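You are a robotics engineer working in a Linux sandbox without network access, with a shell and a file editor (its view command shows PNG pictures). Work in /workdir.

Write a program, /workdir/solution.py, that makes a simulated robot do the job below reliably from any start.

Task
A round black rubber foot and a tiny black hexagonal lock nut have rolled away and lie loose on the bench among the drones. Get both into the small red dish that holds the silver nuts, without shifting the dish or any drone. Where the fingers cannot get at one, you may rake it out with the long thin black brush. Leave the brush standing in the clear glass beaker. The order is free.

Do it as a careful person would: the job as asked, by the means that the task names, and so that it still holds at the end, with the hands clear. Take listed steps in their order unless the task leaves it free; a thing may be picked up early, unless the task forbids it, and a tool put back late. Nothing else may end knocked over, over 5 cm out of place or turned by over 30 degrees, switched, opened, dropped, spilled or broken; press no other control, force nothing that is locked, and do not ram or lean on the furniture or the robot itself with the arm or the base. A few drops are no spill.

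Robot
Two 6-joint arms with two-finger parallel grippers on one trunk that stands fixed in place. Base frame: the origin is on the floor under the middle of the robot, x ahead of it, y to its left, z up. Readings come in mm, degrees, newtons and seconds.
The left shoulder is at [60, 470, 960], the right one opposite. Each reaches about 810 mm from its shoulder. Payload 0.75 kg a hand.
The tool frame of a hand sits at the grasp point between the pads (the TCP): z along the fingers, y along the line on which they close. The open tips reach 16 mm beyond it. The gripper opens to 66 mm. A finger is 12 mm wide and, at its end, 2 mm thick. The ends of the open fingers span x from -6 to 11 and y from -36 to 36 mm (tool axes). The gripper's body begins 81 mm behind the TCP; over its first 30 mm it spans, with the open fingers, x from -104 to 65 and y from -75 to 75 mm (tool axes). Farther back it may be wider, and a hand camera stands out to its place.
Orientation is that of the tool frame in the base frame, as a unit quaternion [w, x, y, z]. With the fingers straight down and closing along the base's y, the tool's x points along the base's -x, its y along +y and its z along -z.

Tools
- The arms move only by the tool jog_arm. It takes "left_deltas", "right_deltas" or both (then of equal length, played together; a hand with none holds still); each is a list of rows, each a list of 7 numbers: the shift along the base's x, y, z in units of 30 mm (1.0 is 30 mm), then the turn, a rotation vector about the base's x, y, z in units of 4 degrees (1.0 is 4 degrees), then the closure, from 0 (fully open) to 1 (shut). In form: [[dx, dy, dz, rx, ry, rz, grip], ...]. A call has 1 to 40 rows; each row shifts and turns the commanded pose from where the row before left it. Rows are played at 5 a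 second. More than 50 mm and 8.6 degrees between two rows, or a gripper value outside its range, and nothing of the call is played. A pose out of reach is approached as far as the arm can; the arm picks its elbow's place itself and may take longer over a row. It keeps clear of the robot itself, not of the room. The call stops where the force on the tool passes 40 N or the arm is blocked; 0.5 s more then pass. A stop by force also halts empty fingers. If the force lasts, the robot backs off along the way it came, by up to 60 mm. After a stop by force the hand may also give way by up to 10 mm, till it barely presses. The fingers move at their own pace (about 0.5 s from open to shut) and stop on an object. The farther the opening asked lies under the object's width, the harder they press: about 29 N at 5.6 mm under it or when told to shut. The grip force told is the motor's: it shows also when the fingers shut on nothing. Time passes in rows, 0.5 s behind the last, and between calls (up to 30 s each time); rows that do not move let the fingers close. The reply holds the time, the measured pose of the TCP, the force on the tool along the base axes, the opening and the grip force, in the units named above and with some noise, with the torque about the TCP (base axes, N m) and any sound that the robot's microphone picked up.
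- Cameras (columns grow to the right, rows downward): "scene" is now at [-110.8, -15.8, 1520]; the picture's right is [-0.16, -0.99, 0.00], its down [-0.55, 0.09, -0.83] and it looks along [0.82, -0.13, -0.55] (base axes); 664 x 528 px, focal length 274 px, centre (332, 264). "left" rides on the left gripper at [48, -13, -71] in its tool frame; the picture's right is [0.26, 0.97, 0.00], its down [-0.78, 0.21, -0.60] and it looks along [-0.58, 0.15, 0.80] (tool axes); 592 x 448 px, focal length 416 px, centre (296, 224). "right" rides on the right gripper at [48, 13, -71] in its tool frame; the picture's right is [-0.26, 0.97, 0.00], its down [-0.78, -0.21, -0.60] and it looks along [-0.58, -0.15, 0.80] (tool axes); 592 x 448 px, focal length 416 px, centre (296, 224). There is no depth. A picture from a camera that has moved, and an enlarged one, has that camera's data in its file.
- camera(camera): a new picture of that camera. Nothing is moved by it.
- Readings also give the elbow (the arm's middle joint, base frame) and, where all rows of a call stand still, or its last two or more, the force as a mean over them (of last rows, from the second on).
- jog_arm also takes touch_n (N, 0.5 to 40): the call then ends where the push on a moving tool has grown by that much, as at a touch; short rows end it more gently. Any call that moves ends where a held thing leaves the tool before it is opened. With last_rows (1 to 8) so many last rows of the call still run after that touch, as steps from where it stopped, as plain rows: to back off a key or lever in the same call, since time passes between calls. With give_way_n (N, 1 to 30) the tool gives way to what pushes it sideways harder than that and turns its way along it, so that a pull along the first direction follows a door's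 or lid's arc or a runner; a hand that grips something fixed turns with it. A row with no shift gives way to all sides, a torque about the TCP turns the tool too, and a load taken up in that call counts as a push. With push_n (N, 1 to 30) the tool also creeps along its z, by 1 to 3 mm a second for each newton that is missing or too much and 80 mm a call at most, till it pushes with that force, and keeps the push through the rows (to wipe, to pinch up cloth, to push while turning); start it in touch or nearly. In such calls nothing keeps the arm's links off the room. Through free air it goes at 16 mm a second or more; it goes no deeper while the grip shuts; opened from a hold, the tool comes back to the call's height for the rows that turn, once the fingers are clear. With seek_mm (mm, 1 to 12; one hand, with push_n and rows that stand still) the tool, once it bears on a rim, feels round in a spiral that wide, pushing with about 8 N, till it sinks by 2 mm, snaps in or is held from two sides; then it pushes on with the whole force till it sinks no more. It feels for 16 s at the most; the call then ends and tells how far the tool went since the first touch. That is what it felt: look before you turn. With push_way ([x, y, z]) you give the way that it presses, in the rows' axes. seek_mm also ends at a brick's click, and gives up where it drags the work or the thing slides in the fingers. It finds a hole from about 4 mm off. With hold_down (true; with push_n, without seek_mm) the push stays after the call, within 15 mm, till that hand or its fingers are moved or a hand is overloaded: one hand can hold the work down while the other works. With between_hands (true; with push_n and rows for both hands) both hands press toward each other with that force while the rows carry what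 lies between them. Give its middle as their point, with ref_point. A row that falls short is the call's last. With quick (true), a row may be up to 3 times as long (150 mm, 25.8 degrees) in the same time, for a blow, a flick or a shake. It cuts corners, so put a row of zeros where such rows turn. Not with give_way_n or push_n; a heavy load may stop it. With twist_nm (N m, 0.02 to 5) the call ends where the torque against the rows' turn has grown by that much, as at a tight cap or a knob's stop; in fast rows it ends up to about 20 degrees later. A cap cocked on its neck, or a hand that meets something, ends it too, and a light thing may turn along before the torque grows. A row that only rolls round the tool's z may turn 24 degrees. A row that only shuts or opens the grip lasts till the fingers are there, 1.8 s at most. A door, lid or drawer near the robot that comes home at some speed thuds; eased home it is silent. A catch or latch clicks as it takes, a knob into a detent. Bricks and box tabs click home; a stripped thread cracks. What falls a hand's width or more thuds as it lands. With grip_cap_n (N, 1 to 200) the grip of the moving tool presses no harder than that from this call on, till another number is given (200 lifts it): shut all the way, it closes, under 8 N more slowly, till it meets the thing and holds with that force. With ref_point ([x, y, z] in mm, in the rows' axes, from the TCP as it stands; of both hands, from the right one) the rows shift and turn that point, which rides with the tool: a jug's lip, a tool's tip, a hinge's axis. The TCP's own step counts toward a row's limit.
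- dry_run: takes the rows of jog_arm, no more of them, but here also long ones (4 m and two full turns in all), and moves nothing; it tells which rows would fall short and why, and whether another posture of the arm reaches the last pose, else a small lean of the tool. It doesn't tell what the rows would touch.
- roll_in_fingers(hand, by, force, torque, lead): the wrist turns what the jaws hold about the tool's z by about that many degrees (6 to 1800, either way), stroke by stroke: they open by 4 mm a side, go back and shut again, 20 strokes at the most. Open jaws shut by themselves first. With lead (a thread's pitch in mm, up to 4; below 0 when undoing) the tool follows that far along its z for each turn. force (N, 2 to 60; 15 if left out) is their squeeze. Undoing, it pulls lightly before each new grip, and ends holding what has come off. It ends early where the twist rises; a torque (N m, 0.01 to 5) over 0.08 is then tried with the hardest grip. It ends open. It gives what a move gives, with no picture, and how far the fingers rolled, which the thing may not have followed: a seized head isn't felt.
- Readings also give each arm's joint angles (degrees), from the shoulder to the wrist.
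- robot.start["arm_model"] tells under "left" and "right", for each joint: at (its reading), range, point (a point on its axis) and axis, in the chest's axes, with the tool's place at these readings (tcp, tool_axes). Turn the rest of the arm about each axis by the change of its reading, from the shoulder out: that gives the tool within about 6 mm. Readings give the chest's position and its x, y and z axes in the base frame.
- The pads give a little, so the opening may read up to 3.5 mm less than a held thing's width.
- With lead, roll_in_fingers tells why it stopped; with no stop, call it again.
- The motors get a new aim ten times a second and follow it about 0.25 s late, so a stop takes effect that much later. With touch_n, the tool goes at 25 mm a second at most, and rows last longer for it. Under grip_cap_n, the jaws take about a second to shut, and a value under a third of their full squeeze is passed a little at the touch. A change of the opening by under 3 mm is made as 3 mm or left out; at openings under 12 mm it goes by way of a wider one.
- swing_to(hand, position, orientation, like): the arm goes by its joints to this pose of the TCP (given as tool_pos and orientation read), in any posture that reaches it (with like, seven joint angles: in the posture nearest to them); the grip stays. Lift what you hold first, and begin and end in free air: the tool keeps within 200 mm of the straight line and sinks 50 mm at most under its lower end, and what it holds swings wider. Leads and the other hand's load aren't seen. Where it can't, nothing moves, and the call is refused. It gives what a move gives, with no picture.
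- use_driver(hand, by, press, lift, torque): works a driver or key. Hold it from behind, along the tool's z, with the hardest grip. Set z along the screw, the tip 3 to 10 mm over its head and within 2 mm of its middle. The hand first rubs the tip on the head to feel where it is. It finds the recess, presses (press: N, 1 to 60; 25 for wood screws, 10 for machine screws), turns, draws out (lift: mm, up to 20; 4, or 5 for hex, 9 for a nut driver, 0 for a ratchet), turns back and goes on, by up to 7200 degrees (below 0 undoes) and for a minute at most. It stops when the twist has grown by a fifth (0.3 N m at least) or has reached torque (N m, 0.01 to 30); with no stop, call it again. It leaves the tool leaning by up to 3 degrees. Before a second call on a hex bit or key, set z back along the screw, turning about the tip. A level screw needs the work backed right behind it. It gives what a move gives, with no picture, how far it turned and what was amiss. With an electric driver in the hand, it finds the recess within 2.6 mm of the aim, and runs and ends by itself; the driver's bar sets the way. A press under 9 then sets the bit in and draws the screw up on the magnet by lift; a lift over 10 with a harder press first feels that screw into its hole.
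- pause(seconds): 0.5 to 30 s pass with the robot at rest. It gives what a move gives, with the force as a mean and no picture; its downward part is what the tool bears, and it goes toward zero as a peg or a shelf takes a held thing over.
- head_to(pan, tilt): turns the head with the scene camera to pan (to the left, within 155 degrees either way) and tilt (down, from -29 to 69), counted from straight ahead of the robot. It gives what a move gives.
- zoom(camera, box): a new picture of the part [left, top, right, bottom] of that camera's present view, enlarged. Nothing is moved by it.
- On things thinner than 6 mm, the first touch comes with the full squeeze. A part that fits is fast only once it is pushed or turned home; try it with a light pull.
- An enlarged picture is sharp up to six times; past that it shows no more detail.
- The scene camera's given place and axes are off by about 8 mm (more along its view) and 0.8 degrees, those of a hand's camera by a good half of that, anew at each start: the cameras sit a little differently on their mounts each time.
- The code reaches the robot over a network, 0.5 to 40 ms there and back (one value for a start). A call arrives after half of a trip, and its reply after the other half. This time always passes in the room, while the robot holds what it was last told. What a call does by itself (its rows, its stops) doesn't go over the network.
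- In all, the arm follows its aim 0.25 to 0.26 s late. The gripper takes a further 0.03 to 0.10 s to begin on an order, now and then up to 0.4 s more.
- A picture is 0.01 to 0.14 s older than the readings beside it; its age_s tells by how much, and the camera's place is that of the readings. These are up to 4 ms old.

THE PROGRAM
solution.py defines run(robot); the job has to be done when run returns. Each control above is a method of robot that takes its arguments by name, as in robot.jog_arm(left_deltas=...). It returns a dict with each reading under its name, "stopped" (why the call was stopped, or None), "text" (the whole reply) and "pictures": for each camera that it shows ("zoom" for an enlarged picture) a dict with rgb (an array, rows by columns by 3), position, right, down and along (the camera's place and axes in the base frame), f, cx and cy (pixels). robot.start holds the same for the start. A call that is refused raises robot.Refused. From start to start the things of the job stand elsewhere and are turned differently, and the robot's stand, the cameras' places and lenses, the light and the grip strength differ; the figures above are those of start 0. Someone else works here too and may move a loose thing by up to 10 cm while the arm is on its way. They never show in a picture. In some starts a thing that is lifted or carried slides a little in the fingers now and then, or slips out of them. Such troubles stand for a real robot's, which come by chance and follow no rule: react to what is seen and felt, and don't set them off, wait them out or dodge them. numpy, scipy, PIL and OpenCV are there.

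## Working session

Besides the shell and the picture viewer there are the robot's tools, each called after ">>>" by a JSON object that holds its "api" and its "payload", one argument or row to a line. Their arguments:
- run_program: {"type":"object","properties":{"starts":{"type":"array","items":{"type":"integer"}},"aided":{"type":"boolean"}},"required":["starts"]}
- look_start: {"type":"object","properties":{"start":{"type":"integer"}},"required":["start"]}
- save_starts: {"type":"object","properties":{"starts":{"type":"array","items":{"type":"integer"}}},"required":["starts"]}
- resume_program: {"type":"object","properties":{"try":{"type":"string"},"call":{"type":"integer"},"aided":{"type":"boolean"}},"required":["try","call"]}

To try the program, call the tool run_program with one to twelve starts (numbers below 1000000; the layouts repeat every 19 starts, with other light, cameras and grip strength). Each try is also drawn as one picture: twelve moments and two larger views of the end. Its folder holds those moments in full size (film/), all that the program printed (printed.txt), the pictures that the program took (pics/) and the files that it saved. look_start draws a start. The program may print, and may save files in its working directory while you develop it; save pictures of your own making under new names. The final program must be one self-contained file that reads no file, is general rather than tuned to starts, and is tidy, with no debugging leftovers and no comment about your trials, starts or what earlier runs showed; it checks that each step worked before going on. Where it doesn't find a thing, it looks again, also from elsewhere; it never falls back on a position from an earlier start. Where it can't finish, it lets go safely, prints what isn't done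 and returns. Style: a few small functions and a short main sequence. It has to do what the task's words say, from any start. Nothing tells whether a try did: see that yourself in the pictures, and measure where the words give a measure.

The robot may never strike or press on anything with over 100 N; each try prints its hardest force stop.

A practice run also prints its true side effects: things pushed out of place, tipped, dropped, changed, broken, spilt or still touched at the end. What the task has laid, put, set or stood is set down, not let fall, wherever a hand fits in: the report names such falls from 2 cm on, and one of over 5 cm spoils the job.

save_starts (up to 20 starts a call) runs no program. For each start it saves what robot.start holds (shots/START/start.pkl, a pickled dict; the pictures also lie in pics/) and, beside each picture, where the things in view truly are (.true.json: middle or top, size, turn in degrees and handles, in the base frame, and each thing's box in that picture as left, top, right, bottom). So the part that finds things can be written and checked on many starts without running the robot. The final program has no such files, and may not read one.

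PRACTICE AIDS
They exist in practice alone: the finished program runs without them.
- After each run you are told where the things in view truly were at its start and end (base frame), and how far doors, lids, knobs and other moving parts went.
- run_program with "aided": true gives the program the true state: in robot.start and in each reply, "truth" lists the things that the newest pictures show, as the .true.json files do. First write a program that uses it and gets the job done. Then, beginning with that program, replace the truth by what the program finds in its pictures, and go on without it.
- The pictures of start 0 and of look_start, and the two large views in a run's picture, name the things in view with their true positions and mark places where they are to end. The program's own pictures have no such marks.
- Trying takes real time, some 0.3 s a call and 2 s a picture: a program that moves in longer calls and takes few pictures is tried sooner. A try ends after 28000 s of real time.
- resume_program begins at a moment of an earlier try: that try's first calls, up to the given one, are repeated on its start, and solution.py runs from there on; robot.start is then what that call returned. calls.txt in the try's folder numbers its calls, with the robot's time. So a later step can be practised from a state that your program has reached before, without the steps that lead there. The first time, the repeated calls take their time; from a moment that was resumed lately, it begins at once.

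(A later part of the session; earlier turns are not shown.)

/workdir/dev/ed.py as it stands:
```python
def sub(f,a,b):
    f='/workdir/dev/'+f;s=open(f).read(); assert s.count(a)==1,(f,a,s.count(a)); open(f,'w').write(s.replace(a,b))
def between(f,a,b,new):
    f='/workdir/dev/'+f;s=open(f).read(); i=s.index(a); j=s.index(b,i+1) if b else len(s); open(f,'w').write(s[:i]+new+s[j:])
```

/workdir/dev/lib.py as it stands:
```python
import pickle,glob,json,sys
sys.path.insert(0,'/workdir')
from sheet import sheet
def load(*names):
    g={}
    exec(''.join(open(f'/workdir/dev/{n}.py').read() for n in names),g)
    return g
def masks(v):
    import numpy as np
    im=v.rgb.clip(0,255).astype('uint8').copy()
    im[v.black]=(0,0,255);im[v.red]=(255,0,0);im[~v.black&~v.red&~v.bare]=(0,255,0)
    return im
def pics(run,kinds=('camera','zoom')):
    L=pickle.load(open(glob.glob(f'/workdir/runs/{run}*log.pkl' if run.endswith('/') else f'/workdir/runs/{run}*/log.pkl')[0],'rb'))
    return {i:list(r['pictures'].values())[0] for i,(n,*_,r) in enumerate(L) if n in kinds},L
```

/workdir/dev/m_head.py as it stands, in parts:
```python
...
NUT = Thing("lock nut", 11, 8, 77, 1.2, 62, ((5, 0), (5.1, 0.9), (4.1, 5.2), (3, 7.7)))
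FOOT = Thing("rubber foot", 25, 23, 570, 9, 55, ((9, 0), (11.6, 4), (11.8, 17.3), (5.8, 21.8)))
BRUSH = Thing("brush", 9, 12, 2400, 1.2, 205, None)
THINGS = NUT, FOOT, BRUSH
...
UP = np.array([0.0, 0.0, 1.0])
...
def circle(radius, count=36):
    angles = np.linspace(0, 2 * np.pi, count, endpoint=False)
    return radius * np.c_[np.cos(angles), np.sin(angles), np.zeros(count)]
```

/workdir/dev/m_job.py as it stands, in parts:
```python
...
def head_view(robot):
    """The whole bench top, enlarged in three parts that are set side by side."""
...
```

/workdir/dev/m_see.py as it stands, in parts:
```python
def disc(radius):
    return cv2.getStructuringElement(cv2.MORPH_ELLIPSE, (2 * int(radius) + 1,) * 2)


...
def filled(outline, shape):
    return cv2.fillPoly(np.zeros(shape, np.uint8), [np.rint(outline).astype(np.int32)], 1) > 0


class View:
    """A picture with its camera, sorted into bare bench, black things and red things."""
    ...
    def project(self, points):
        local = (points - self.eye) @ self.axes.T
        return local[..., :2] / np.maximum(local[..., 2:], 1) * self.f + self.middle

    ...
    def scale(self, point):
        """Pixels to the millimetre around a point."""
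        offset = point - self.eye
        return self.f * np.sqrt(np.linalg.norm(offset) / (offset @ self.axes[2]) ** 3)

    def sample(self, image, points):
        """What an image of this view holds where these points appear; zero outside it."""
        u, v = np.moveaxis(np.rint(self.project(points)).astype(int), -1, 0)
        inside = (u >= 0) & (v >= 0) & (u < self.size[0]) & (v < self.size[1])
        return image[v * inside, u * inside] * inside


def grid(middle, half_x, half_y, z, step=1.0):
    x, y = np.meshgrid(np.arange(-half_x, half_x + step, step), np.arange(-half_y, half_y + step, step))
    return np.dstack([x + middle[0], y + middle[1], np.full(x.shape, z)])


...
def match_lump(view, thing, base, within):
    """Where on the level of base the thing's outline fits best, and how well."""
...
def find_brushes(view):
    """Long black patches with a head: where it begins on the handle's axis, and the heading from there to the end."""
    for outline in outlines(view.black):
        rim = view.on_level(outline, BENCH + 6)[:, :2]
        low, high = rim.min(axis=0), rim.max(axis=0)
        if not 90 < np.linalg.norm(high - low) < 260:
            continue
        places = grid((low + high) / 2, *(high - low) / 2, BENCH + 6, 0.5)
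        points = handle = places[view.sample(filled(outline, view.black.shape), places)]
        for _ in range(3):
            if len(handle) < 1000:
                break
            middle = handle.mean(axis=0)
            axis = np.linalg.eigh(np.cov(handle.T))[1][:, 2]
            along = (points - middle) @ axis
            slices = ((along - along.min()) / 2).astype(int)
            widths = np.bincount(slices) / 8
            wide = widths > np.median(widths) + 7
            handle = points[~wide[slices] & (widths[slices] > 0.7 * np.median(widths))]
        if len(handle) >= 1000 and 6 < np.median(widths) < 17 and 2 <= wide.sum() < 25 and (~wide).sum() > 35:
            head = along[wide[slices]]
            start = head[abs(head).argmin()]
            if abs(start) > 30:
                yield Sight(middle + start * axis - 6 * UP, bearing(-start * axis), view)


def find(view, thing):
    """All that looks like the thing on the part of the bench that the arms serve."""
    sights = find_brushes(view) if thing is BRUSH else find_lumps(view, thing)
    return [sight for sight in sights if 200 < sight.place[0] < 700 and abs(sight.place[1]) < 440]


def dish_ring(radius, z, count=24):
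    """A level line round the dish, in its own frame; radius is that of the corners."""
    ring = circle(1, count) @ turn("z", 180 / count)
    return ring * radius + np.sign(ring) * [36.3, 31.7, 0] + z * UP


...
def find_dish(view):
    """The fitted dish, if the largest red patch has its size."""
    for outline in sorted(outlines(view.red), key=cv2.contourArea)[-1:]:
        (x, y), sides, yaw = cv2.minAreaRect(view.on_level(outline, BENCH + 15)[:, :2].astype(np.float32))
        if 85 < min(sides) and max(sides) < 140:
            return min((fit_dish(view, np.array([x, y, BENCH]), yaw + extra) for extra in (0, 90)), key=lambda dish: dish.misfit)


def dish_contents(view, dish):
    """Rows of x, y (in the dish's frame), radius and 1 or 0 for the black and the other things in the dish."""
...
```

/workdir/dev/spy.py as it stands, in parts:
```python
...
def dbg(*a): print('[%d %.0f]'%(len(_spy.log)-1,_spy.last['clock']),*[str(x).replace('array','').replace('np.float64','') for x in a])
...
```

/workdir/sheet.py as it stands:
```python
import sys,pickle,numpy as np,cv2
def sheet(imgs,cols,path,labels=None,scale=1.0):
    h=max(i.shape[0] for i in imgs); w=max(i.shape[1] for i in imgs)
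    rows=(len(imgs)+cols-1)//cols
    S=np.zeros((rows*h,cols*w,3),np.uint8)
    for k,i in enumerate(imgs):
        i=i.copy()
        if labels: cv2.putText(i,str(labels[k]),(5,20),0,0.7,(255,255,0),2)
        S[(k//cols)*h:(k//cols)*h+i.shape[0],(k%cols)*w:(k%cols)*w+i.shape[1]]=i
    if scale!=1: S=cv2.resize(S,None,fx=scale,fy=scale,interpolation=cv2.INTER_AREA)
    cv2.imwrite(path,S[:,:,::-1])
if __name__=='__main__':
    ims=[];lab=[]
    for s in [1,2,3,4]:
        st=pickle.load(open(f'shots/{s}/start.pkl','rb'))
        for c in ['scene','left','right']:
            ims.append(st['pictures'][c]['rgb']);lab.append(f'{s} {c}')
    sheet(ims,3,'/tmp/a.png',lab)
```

View /tmp/a.png

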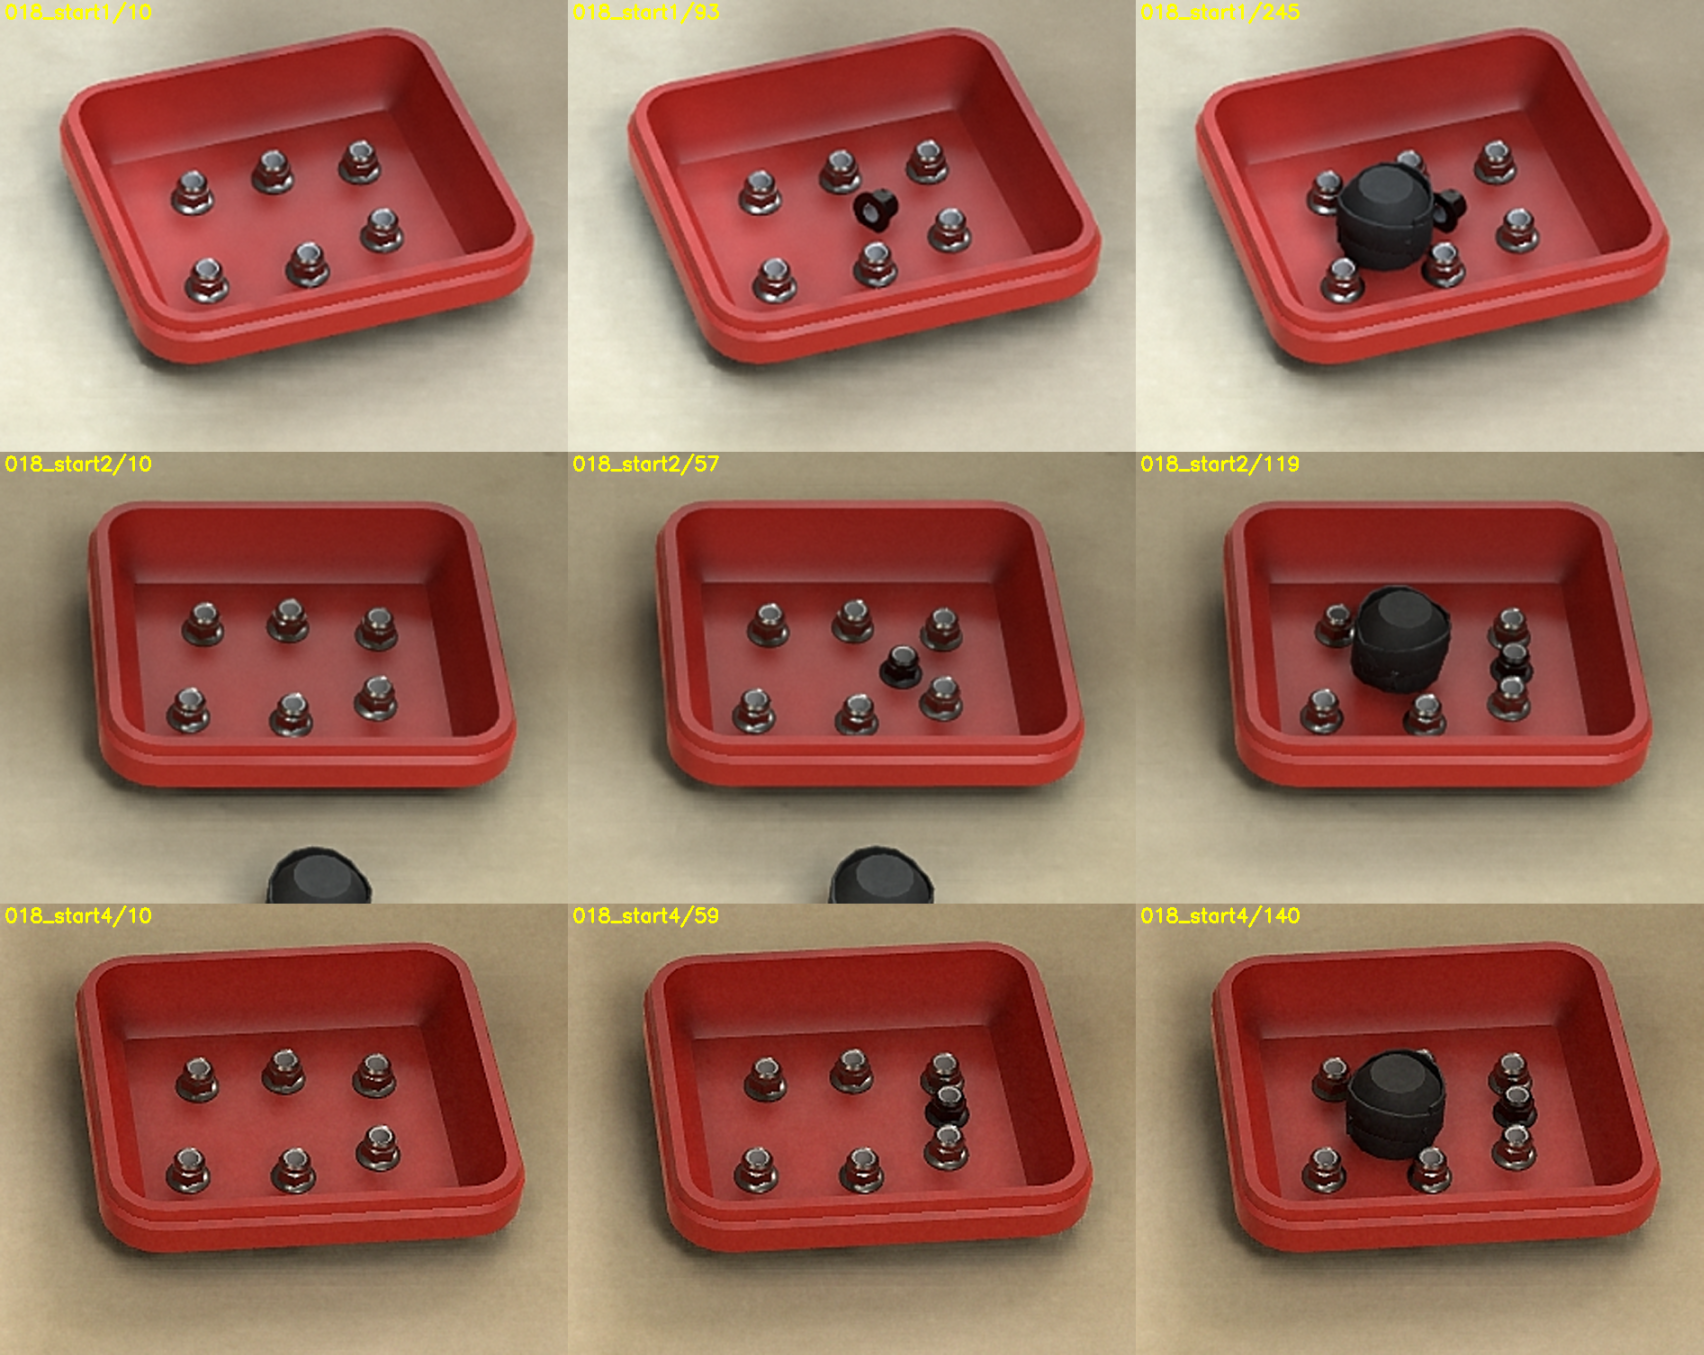

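```bash
cd /workdir/dev; python - <<'E'
from ed import *
between('m_see.py','def dish_contents','def find_beaker','''def dish_contents(view, dish):
    """The foot, the lock nut and the other nuts (as None) that show in the dish, each with its spot in the dish's frame."""
    glow, mouth = view.rgb[..., 0], filled(view.project(dish_ring(10, 22) @ dish.rot.T + dish.middle), view.red.shape)
    glow = glow / np.percentile(glow[mouth], 70)
    floor = cv2.morphologyEx(glow, cv2.MORPH_CLOSE, disc(7 * view.scale(dish.middle)))
    dark, spots, contents = mouth & (glow < 0.32), grid([0, 0], 41, 36, 0).reshape(-1, 3), []
    rest = dark | mouth & (~view.red | (glow < 0.65 * floor))
    for thing, mask, needed in ((FOOT, rest, 0.8), (NUT, dark, 0.3), (None, rest, 0.5)):
        body = np.vstack([circle(radius * part, 12) + (z + 2) * UP for radius, z in (thing or NUT).rings for part in (0.5, 1)])
        points = (spots[:, None] + body) @ dish.rot.T + dish.middle
        while (cover := view.sample(mask & rest, points).mean(axis=1)).max() > needed:
            contents.append((thing, spots[cover.argmax()], cover.max()))
            outline = cv2.convexHull(view.project(points[cover.argmax()]).astype(np.float32))[:, 0]
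            rest = rest & ~filled(outline, rest.shape)
        contents.append((thing, None, cover.max()))
    return contents


''')
E
cat > t3.py <<'E'
from lib import *
globals().update(load('m_head','m_see'))
np.set_printoptions(suppress=True,precision=0,linewidth=200)
import time
def show(run,k,P):
    v=View(P[k]);d=find_dish(v)
    if not d: return
    t=time.time();c=dish_contents(v,d)
    print(run,k,'sc%.1f seen %d'%(v.scale(d.middle),d.seen),*[(t.name[0].upper() if t else 's')+('' if s is None else '(%d,%d)'%tuple(s[:2]))+'%d'%(100*q) for t,s,q in c])
for run,ks in (('018_start1/',(10,93,245,95,97,107,109)),('018_start2/',(10,57,119,59,61,168,177,189)),('018_start4/',(10,59,140)),('017_start1/',(10,))):
    P,L=pics(run)
    for k in ks: show(run,k,P)
for run in ('014','016'):
    P,L=pics(run)
    for k in P:
        if L[k][0]=='zoom' and k-1 in P and k-2 in P and k-3 in P and k-4 in P or run=='016' and k in(12,14): show(run,k,P)
E
python t3.py
```

```text
018_start1/ 10 sc2.2 seen 317 R46 L0 s(-1,-18)100 s(2,18)100 s(-21,11)98 s(28,16)98 s(22,-16)97 s(-24,-14)97 s13
018_start1/ 93 sc2.2 seen 313 R52 L(-4,-1)54 L15 s(2,18)100 s(22,-16)98 s(-21,11)98 s(28,16)98 s(-1,-18)97 s(-24,-14)96 s28
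018_start1/ 245 sc2.2 seen 316 R(12,3)97 R48 L(-5,0)58 L29 s(28,16)100 s(-24,-15)98 s(-21,11)98 s(2,18)97 s(22,-16)93 s44
018_start1/ 95 sc1.0 seen 292 R54 L26 s(-2,-18)100 s(-25,-15)100 s(-22,11)98 s(28,16)98 s(1,18)96 s(22,-15)95 s(-8,-1)87 s32
018_start1/ 97 sc1.0 seen 263 R53 L27 s(-22,12)100 s(1,18)100 s(-3,-18)98 s(-25,-14)98 s(21,-16)96 s(27,15)96 s(-6,0)87 s27
018_start1/ 107 sc1.1 seen 325 R43 L(-6,2)33 L0 s(29,15)100 s(-24,-15)97 s(-21,11)97 s(3,17)96 s(-1,-17)95 s(22,-16)95 s31
018_start1/ 109 sc1.1 seen 316 R44 L29 s(-1,-18)98 s(-21,11)98 s(28,16)97 s(2,18)97 s(-24,-15)95 s(22,-17)92 s(-5,-1)78 s30
018_start2/ 10 sc2.3 seen 330 R51 L0 s(-21,10)100 s(-24,-15)98 s(28,16)97 s(1,17)97 s(-1,-18)96 s(21,-17)95 s18
018_start2/ 57 sc2.2 seen 329 R66 L(-11,4)56 L10 s(22,-16)98 s(-20,12)98 s(28,16)98 s(-23,-14)97 s(0,-17)96 s(2,17)94 s(-11,-4)54 s33
018_start2/ 119 sc2.3 seen 331 R(7,-4)97 R65 L(-21,2)47 L27 s(22,-16)100 s(-23,-15)98 s(28,16)98 s(2,17)97 s(-20,14)67 s(-8,-7)54 s40
018_start2/ 59 sc0.9 seen 292 R53 L(-8,2)32 L0 s(22,-16)100 s(0,-17)98 s(-23,-14)97 s(-20,12)97 s(2,18)97 s(27,16)93 s50
018_start2/ 61 sc1.0 seen 285 R53 L12 s(-1,-18)100 s(-24,-14)97 s(1,18)97 s(22,-16)96 s(-20,12)95 s(27,16)92 s(-12,0)91 s18
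018_start2/ 168 sc0.9 seen 292 R(6,-3)97 R57 L21 s(-23,-2)100 s(-21,12)100 s(21,-16)97 s(1,18)96 s(-26,-15)93 s(28,16)92 s33
018_start2/ 177 sc0.9 seen 285 R(6,-3)96 R56 L(-19,-3)33 L5 s(22,-17)100 s(-22,11)100 s(28,16)97 s(2,19)95 s(-26,-15)94 s(12,-17)58 s(-24,1)57 s20
018_start2/ 189 sc1.2 seen 327 R(8,-4)95 R56 L(-23,2)41 L(7,9)32 L14 s(-23,-13)98 s(-20,12)97 s(29,16)96 s(2,19)90 s(-1,-17)79 s47
018_start4/ 10 sc2.3 seen 340 R43 L0 s(22,-16)98 s(-21,11)98 s(28,16)98 s(-1,-18)97 s(2,18)97 s(-24,-14)96 s13
018_start4/ 59 sc2.3 seen 340 R59 L(-21,1)57 L19 s(22,-16)98 s(-1,-18)97 s(28,16)97 s(-24,-15)96 s(2,18)96 s(-20,15)77 s34
018_start4/ 140 sc2.3 seen 340 R(9,0)96 R59 L(-22,0)55 L(22,-10)32 L28 s(2,17)100 s(28,16)98 s(-24,-14)95 s(-20,14)81 s(22,-18)51 s28
017_start1/ 10 sc2.2 seen 313 R45 L0 s(2,18)100 s(-24,-14)98 s(-21,11)98 s(28,16)98 s(-1,-18)97 s(22,-16)97 s14
014 10 sc2.2 seen 321 R50 L4 s(20,-12)100 s(-3,-19)98 s(-29,-17)98 s(-23,15)98 s(0,17)98 s(23,13)91 s(-10,36)65 s(11,36)64 s(-37,36)62 s33
014 49 sc2.2 seen 320 R51 L(27,11)31 L4 s(20,-12)100 s(-22,15)100 s(-2,-19)98 s(-29,-17)98 s(0,16)97 s(-37,36)65 s(-10,36)64 s(7,36)63 s(20,13)58 s45
014 52 sc1.0 seen 310 R52 L14 s(-3,-19)97 s(20,-13)96 s(1,17)95 s(20,12)94 s(-30,-17)92 s(-23,15)89 s(-6,36)58 s(10,36)51 s39
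014 54 sc2.2 seen 320 R51 L26 s(-3,-19)100 s(20,-12)100 s(-22,15)100 s(-29,-17)98 s(0,17)98 s(22,12)93 s(-35,36)68 s(-10,36)64 s(7,36)63 s47
014 57 sc1.0 seen 304 R52 L14 s(-3,-19)97 s(20,-12)97 s(-30,-17)96 s(0,17)96 s(20,12)93 s(-23,15)89 s(-6,36)56 s(12,36)52 s38
014 59 sc2.2 seen 320 R51 L(26,12)32 L5 s(20,-12)100 s(-2,-19)98 s(-28,-17)98 s(-23,15)98 s(0,16)96 s(-36,36)67 s(-12,36)64 s(6,36)64 s(21,36)52 s43
014 72 sc2.2 seen 321 R51 L(27,11)30 L7 s(20,-12)100 s(-2,-19)98 s(-28,-17)98 s(-23,15)98 s(0,16)97 s(-37,36)68 s(8,36)65 s(-12,36)64 s(20,12)57 s43
014 121 sc2.2 seen 320 R(-14,1)98 R50 L(-18,15)44 L27 s(20,-12)97 s(0,16)97 s(-3,-19)95 s(-29,-17)94 s(22,12)93 s(-36,36)66 s(-5,36)65 s(12,36)64 s50
014 172 sc2.2 seen 321 R(-14,2)98 R48 L(-16,16)30 L22 s(-29,-17)97 s(20,-12)97 s(-3,-19)96 s(0,17)96 s(22,12)93 s(-9,36)65 s(-38,36)64 s(9,36)64 s47
016 10 sc2.2 seen 320 R51 L(28,12)33 L9 s(20,-12)100 s(-2,-19)98 s(-29,-17)98 s(-23,15)98 s(0,16)97 s(-10,36)64 s(8,36)64 s(-37,36)63 s(20,12)61 s43
016 12 sc1.0 seen 294 R47 L(34,10)37 L0 s(-5,-19)100 s(-28,-16)100 s(-23,16)100 s(-1,17)100 s(20,-12)98 s(22,13)97 s41
016 14 sc1.0 seen 251 R45 L(35,10)40 L0 s(-5,-19)100 s(-23,16)100 s(-1,18)100 s(20,-12)98 s(-29,-16)97 s(21,13)97 s40
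016 21 sc2.2 seen 320 R51 L(26,12)33 L9 s(-29,-17)100 s(20,-12)100 s(-2,-19)98 s(-23,15)98 s(0,16)97 s(-12,36)64 s(8,36)64 s(-37,36)61 s44
016 34 sc2.2 seen 321 R51 L(26,12)30 L5 s(20,-12)100 s(-23,15)100 s(-3,-19)98 s(-29,-17)98 s(0,17)97 s(-37,36)68 s(-10,36)64 s(7,36)64 s47
016 84 sc2.2 seen 321 R(-13,-2)98 R58 L(-17,12)61 L29 s(-3,-18)100 s(20,-12)98 s(0,16)97 s(22,13)94 s(-35,36)73 s(-29,-19)70 s(-24,15)66 s(8,36)65 s(-12,36)64 s44
016 127 sc2.2 seen 321 R(-13,-2)98 R58 L(-18,12)61 L28 s(-3,-18)100 s(20,-12)98 s(0,16)98 s(22,13)93 s(-29,-19)72 s(-35,36)72 s(-8,36)65 s(11,36)64 s(-24,16)61 s42
```

```bash
cd /workdir/dev; cat > t4.py <<'E'
from lib import *
G=load('m_head','m_see','m_arm','m_job');globals().update(G)
def hv(L,k):
    it=iter(L[k:k+4])
    class R:
        camera=staticmethod(lambda **kw:next(it)[2]); zoom=camera
    return head_view(R)
if __name__=='__main__':
    ims=[]
    P,L=pics('018_start4/');v=View(P[143]);ims+=[P[143]['rgb'],masks(v)]
    w,v=hv(L,6);u,t=v.project(np.array([695,271,903.])).astype(int);c=lambda im:cv2.resize(im[max(t-60,0):max(t-60,0)+150,u-100:u+100],(592,448));ims+=[c(v.rgb.clip(0,255).astype('uint8')),c(masks(v))]
    P,L=pics('018_start2/');w,v=hv(L,162);u,t=v.project(np.array([447,262,995.])).astype(int);c=lambda im:im[max(t-200,0):max(t-200,0)+448,u-296:u+296];ims+=[c(v.rgb.clip(0,255).astype('uint8')),c(masks(v))]
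    for k in (168,220,195): ims+=[P[k]['rgb'],masks(View(P[k]))]
    sheet(ims,4,'/tmp/a.png',None,0.8)
E
python t4.py; grep -E "^\[14[0-5] " ../runs/018_start4/dev.txt
```

```text
[140 150] contents [[8, 1, 13, 1], [1, 19, 5, 0], [28, 17, 5, 0], [22, -16, 5, 0], [-21, 4, 9, 0]]
[140 150] bench: beaker [551. 245. 995.] dish [455.7 -99.4 900. ] sights [[([695.7, 271.5])], [], [([342.5,  93. ])]] placed ['rubber foot']
[140 150] plan 1.0 left ((-44.629189858292186), 30, 0, -20)
[143 155] mount [ 44.3 -12.7 -63.2] 68 [ 44.3 -12.7 -63.2]
[143 155] locate brush [([  11.5, -394.6])] ('true', [347.0, 52.0, 906.0], 90, [([   7. , -353.5])])
```

View /tmp/a.png

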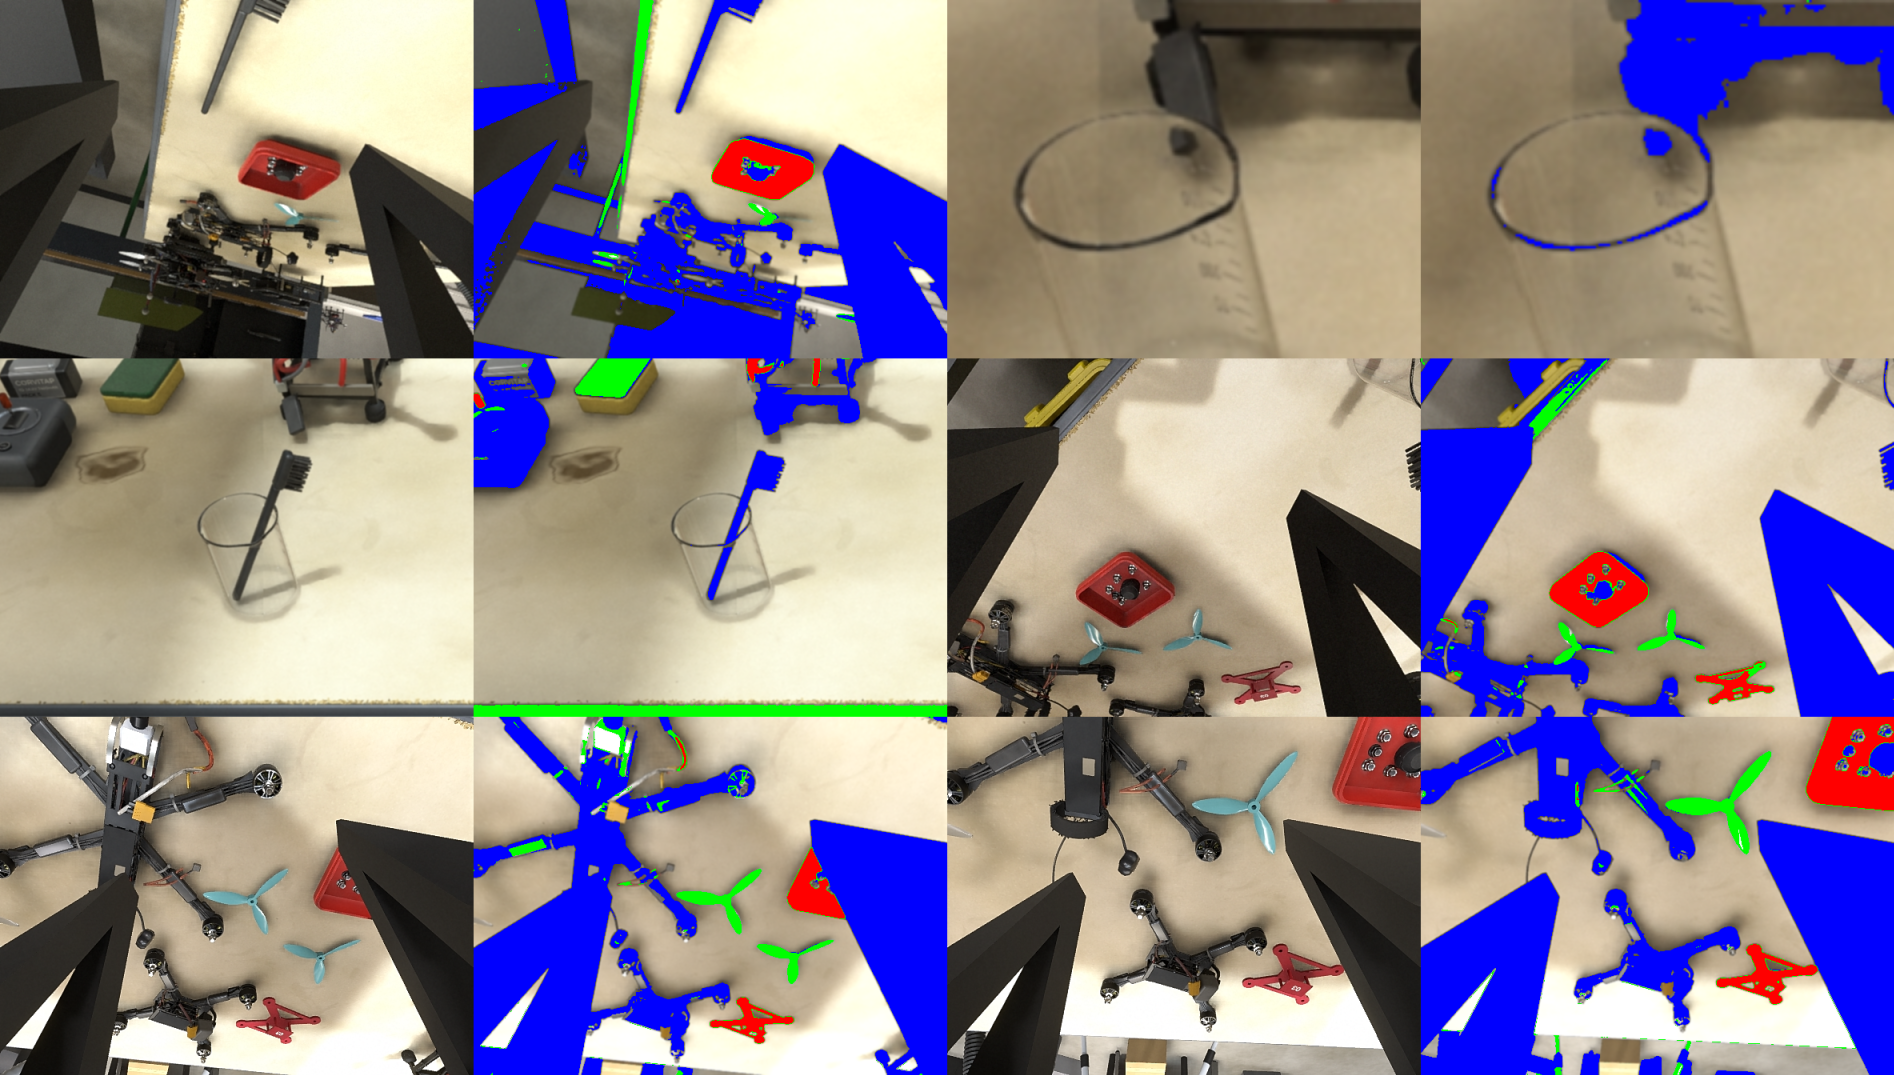

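```bash
cd /workdir/dev; cat > t5.py <<'E'
from lib import *
G=load('m_head','m_see','m_arm','m_job');globals().update(G)
from t4 import hv
np.set_printoptions(suppress=True,precision=0,linewidth=200)
names={NUT:'lock nut',FOOT:'rubber foot',BRUSH:'flux brush'}
res={}
crops=[]
for run in sys.argv[1:]:
    P,L=pics(run);T={}
    for k,e in enumerate(L):
        for q in (e[2] or {}).get('truth') or []: T[q['name']]=q
        if e[0]!='camera': continue
        side=e[1]['camera']
        if side=='scene': v=hv(L,k)[1]
        else:
            r=[e[2] for e in L[:k] if e[2] and 'right_tool_pos' in e[2]][-1]
            if r[side+'_opening']<60: continue
            v=View(P[k])
        for t in THINGS:
            for s in find(v,t):
                d=np.linalg.norm((s.place-T[names[t]]['centre'])[:2]);ok=d<(75 if t is BRUSH else 35)
                sc=round(100*match_lump(v,t,s.place,8)[1]) if t is not BRUSH else 0
                res.setdefault((t.name,side=='scene',bool(ok)),[]).append(sc)
                if not ok:
                    u,w=v.project(s.place).astype(int);im=cv2.copyMakeBorder(v.rgb.clip(0,255).astype('uint8'),80,80,80,80,0)[w:w+160,u:u+160];crops.append((im,f'{t.name[0]}{sc} {k}'))
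for k in sorted(res): print(k,sorted(res[k]))
sheet([c[0] for c in crops],10,'/tmp/a.png',[c[1] for c in crops],1.0)
E
python t5.py 014 016 017_start1/ 018_start1/ 018_start2/ 018_start4/
```

```text
('brush', False, False) [0, 0, 0, 0, 0, 0, 0]
('brush', False, True) [0, 0, 0, 0, 0, 0, 0, 0, 0, 0, 0, 0, 0]
('brush', True, True) [0, 0, 0, 0, 0, 0, 0, 0, 0, 0, 0, 0, 0, 0, 0, 0, 0, 0, 0, 0, 0, 0, 0, 0, 0, 0, 0, 0, 0, 0, 0, 0, 0, 0, 0, 0, 0, 0, 0]
('lock nut', False, True) [64, 65, 66, 66, 74, 74, 75, 75, 76, 76, 78, 79]
('lock nut', True, False) [69, 69, 70, 70, 70, 71, 71, 71, 71, 72]
('lock nut', True, True) [76, 77, 77, 77, 78, 78, 78, 78, 79, 79, 81, 81, 82, 82, 83]
('rubber foot', False, False) [27, 31, 54, 54, 73]
('rubber foot', False, True) [86, 90, 92, 92, 93, 93, 93, 93, 94, 96, 96, 96, 97, 97, 97, 97, 97, 98, 98, 98, 98, 98, 99]
('rubber foot', True, True) [74, 74, 75, 75, 75, 93, 93, 93, 93, 93, 93, 93, 93, 93, 93, 94, 94, 94, 95, 95, 95, 95, 95, 95, 95, 95, 96, 96, 96, 96, 96]
```

View /tmp/a.png

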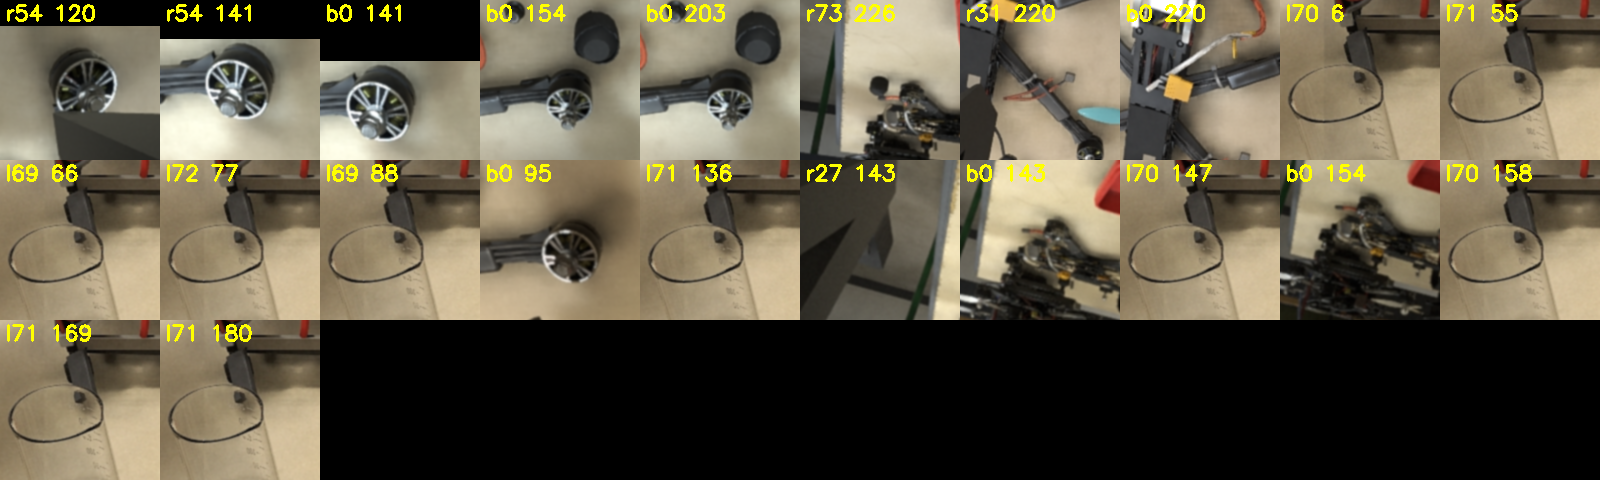

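```bash
cd /workdir/dev; python - <<'E'
from ed import *
sub('m_see.py','''            if abs(start) > 30:
''','''            dbg('brush len',round(abs(along - start).max()), round(np.median(widths),1), round(widths.max()), (middle + start * axis)[:2])
            if abs(start) > 30:
''')
E
cat > t6.py <<'E'
from lib import *
G=load('m_head','m_see','m_arm','m_job');globals().update(G)
from t4 import hv
np.set_printoptions(suppress=True,precision=0,linewidth=200)
out=[]
G['dbg']=lambda *a:out.append('%s/%s/%s%s'%a[1:])
for run in sys.argv[1:]:
    P,L=pics(run);n=0
    for k,e in enumerate(L):
        if e[0]!='camera': continue
        side=e[1]['camera'];out.clear()
        if side=='scene':
            n+=1
            if n>1: continue
            v=hv(L,k)[1]
        else: v=View(P[k])
        list(find_brushes(v))
        if out: print(f'{side[0]}{k}',*out,end=' | ')
    print()
E
python t6.py 016 017_start1/ 018_start1/ 018_start2/ 018_start4/
```

```text
s6 130/11.5/33[395. 146.] 72/13.1/23[ 483. -351.] | l12 132/7.2/26[381. 143.] | l14 132/7.3/26[381. 143.] | r24 140/13.6/22[1714.  323.] | l87 144/6.9/27[387. 130.] | l89 158/7.5/30[390. 135.] | 
s6 130/12.0/32[380.  97.] 77/14.8/46[ 678. 1124.] | r120 73/15.1/26[ 536. -523.] | r141 96/15.8/33[1021. -267.] 90/9.0/19[ 420. -283.] | r154 86/16.0/42[ 431. -299.] | r203 86/16.0/39[ 431. -299.] | l226 148/6.2/26[391.  77.] | l228 156/6.9/28[392.  87.] | 
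s6 130/12.0/32[381.  97.] | l95 132/6.5/25[385.  83.] | l97 132/6.6/26[387.  82.] | r111 94/15.4/28[ 338. -166.] | r113 83/16.4/26[ 568. -540.] | l124 132/6.5/26[386.  83.] | l126 132/6.6/26[386.  82.] | l132 116/6.1/25[392.  78.] | r140 98/15.5/29[ 337. -166.] | r142 81/16.1/27[ 567. -538.] | r154 96/13.2/29[1020. -267.] 59/8.6/18[ 445. -329.] | r156 68/7.5/41[ 457. -100.] | r166 107/9.1/18[501. -69.] | r172 114/10.4/21[519. -43.] | l198 148/6.4/26[391.  77.] | l200 156/6.9/28[392.  88.] | 
s6 130/11.0/32[351. 104.] | r26 77/7.8/21[ 426. -381.] | r31 77/7.8/20[ 426. -380.] | l59 132/6.8/27[333.  97.] | l122 138/6.5/27[337.  94.] | l124 144/7.1/28[337.  97.] | r189 93/16.4/36[ 584. -306.] | r193 76/10.3/23[ 540. -533.] | r195 91/13.9/30[ 586. -303.] 86/16.2/26[ 544. -540.] | r216 71/15.8/35[ 584. -308.] | r220 68/14.8/29[ 583. -309.] 123/16.2/24[ 447. -383.] | 
s6 132/12.5/32[343.  93.] | l73 206/12.4/20[ 2020. -1141.] | r95 96/14.2/32[ 396. -287.] | l143 138/15.0/24[ 355. -312.] | l154 78/11.2/19[ 378. -429.] | 
```

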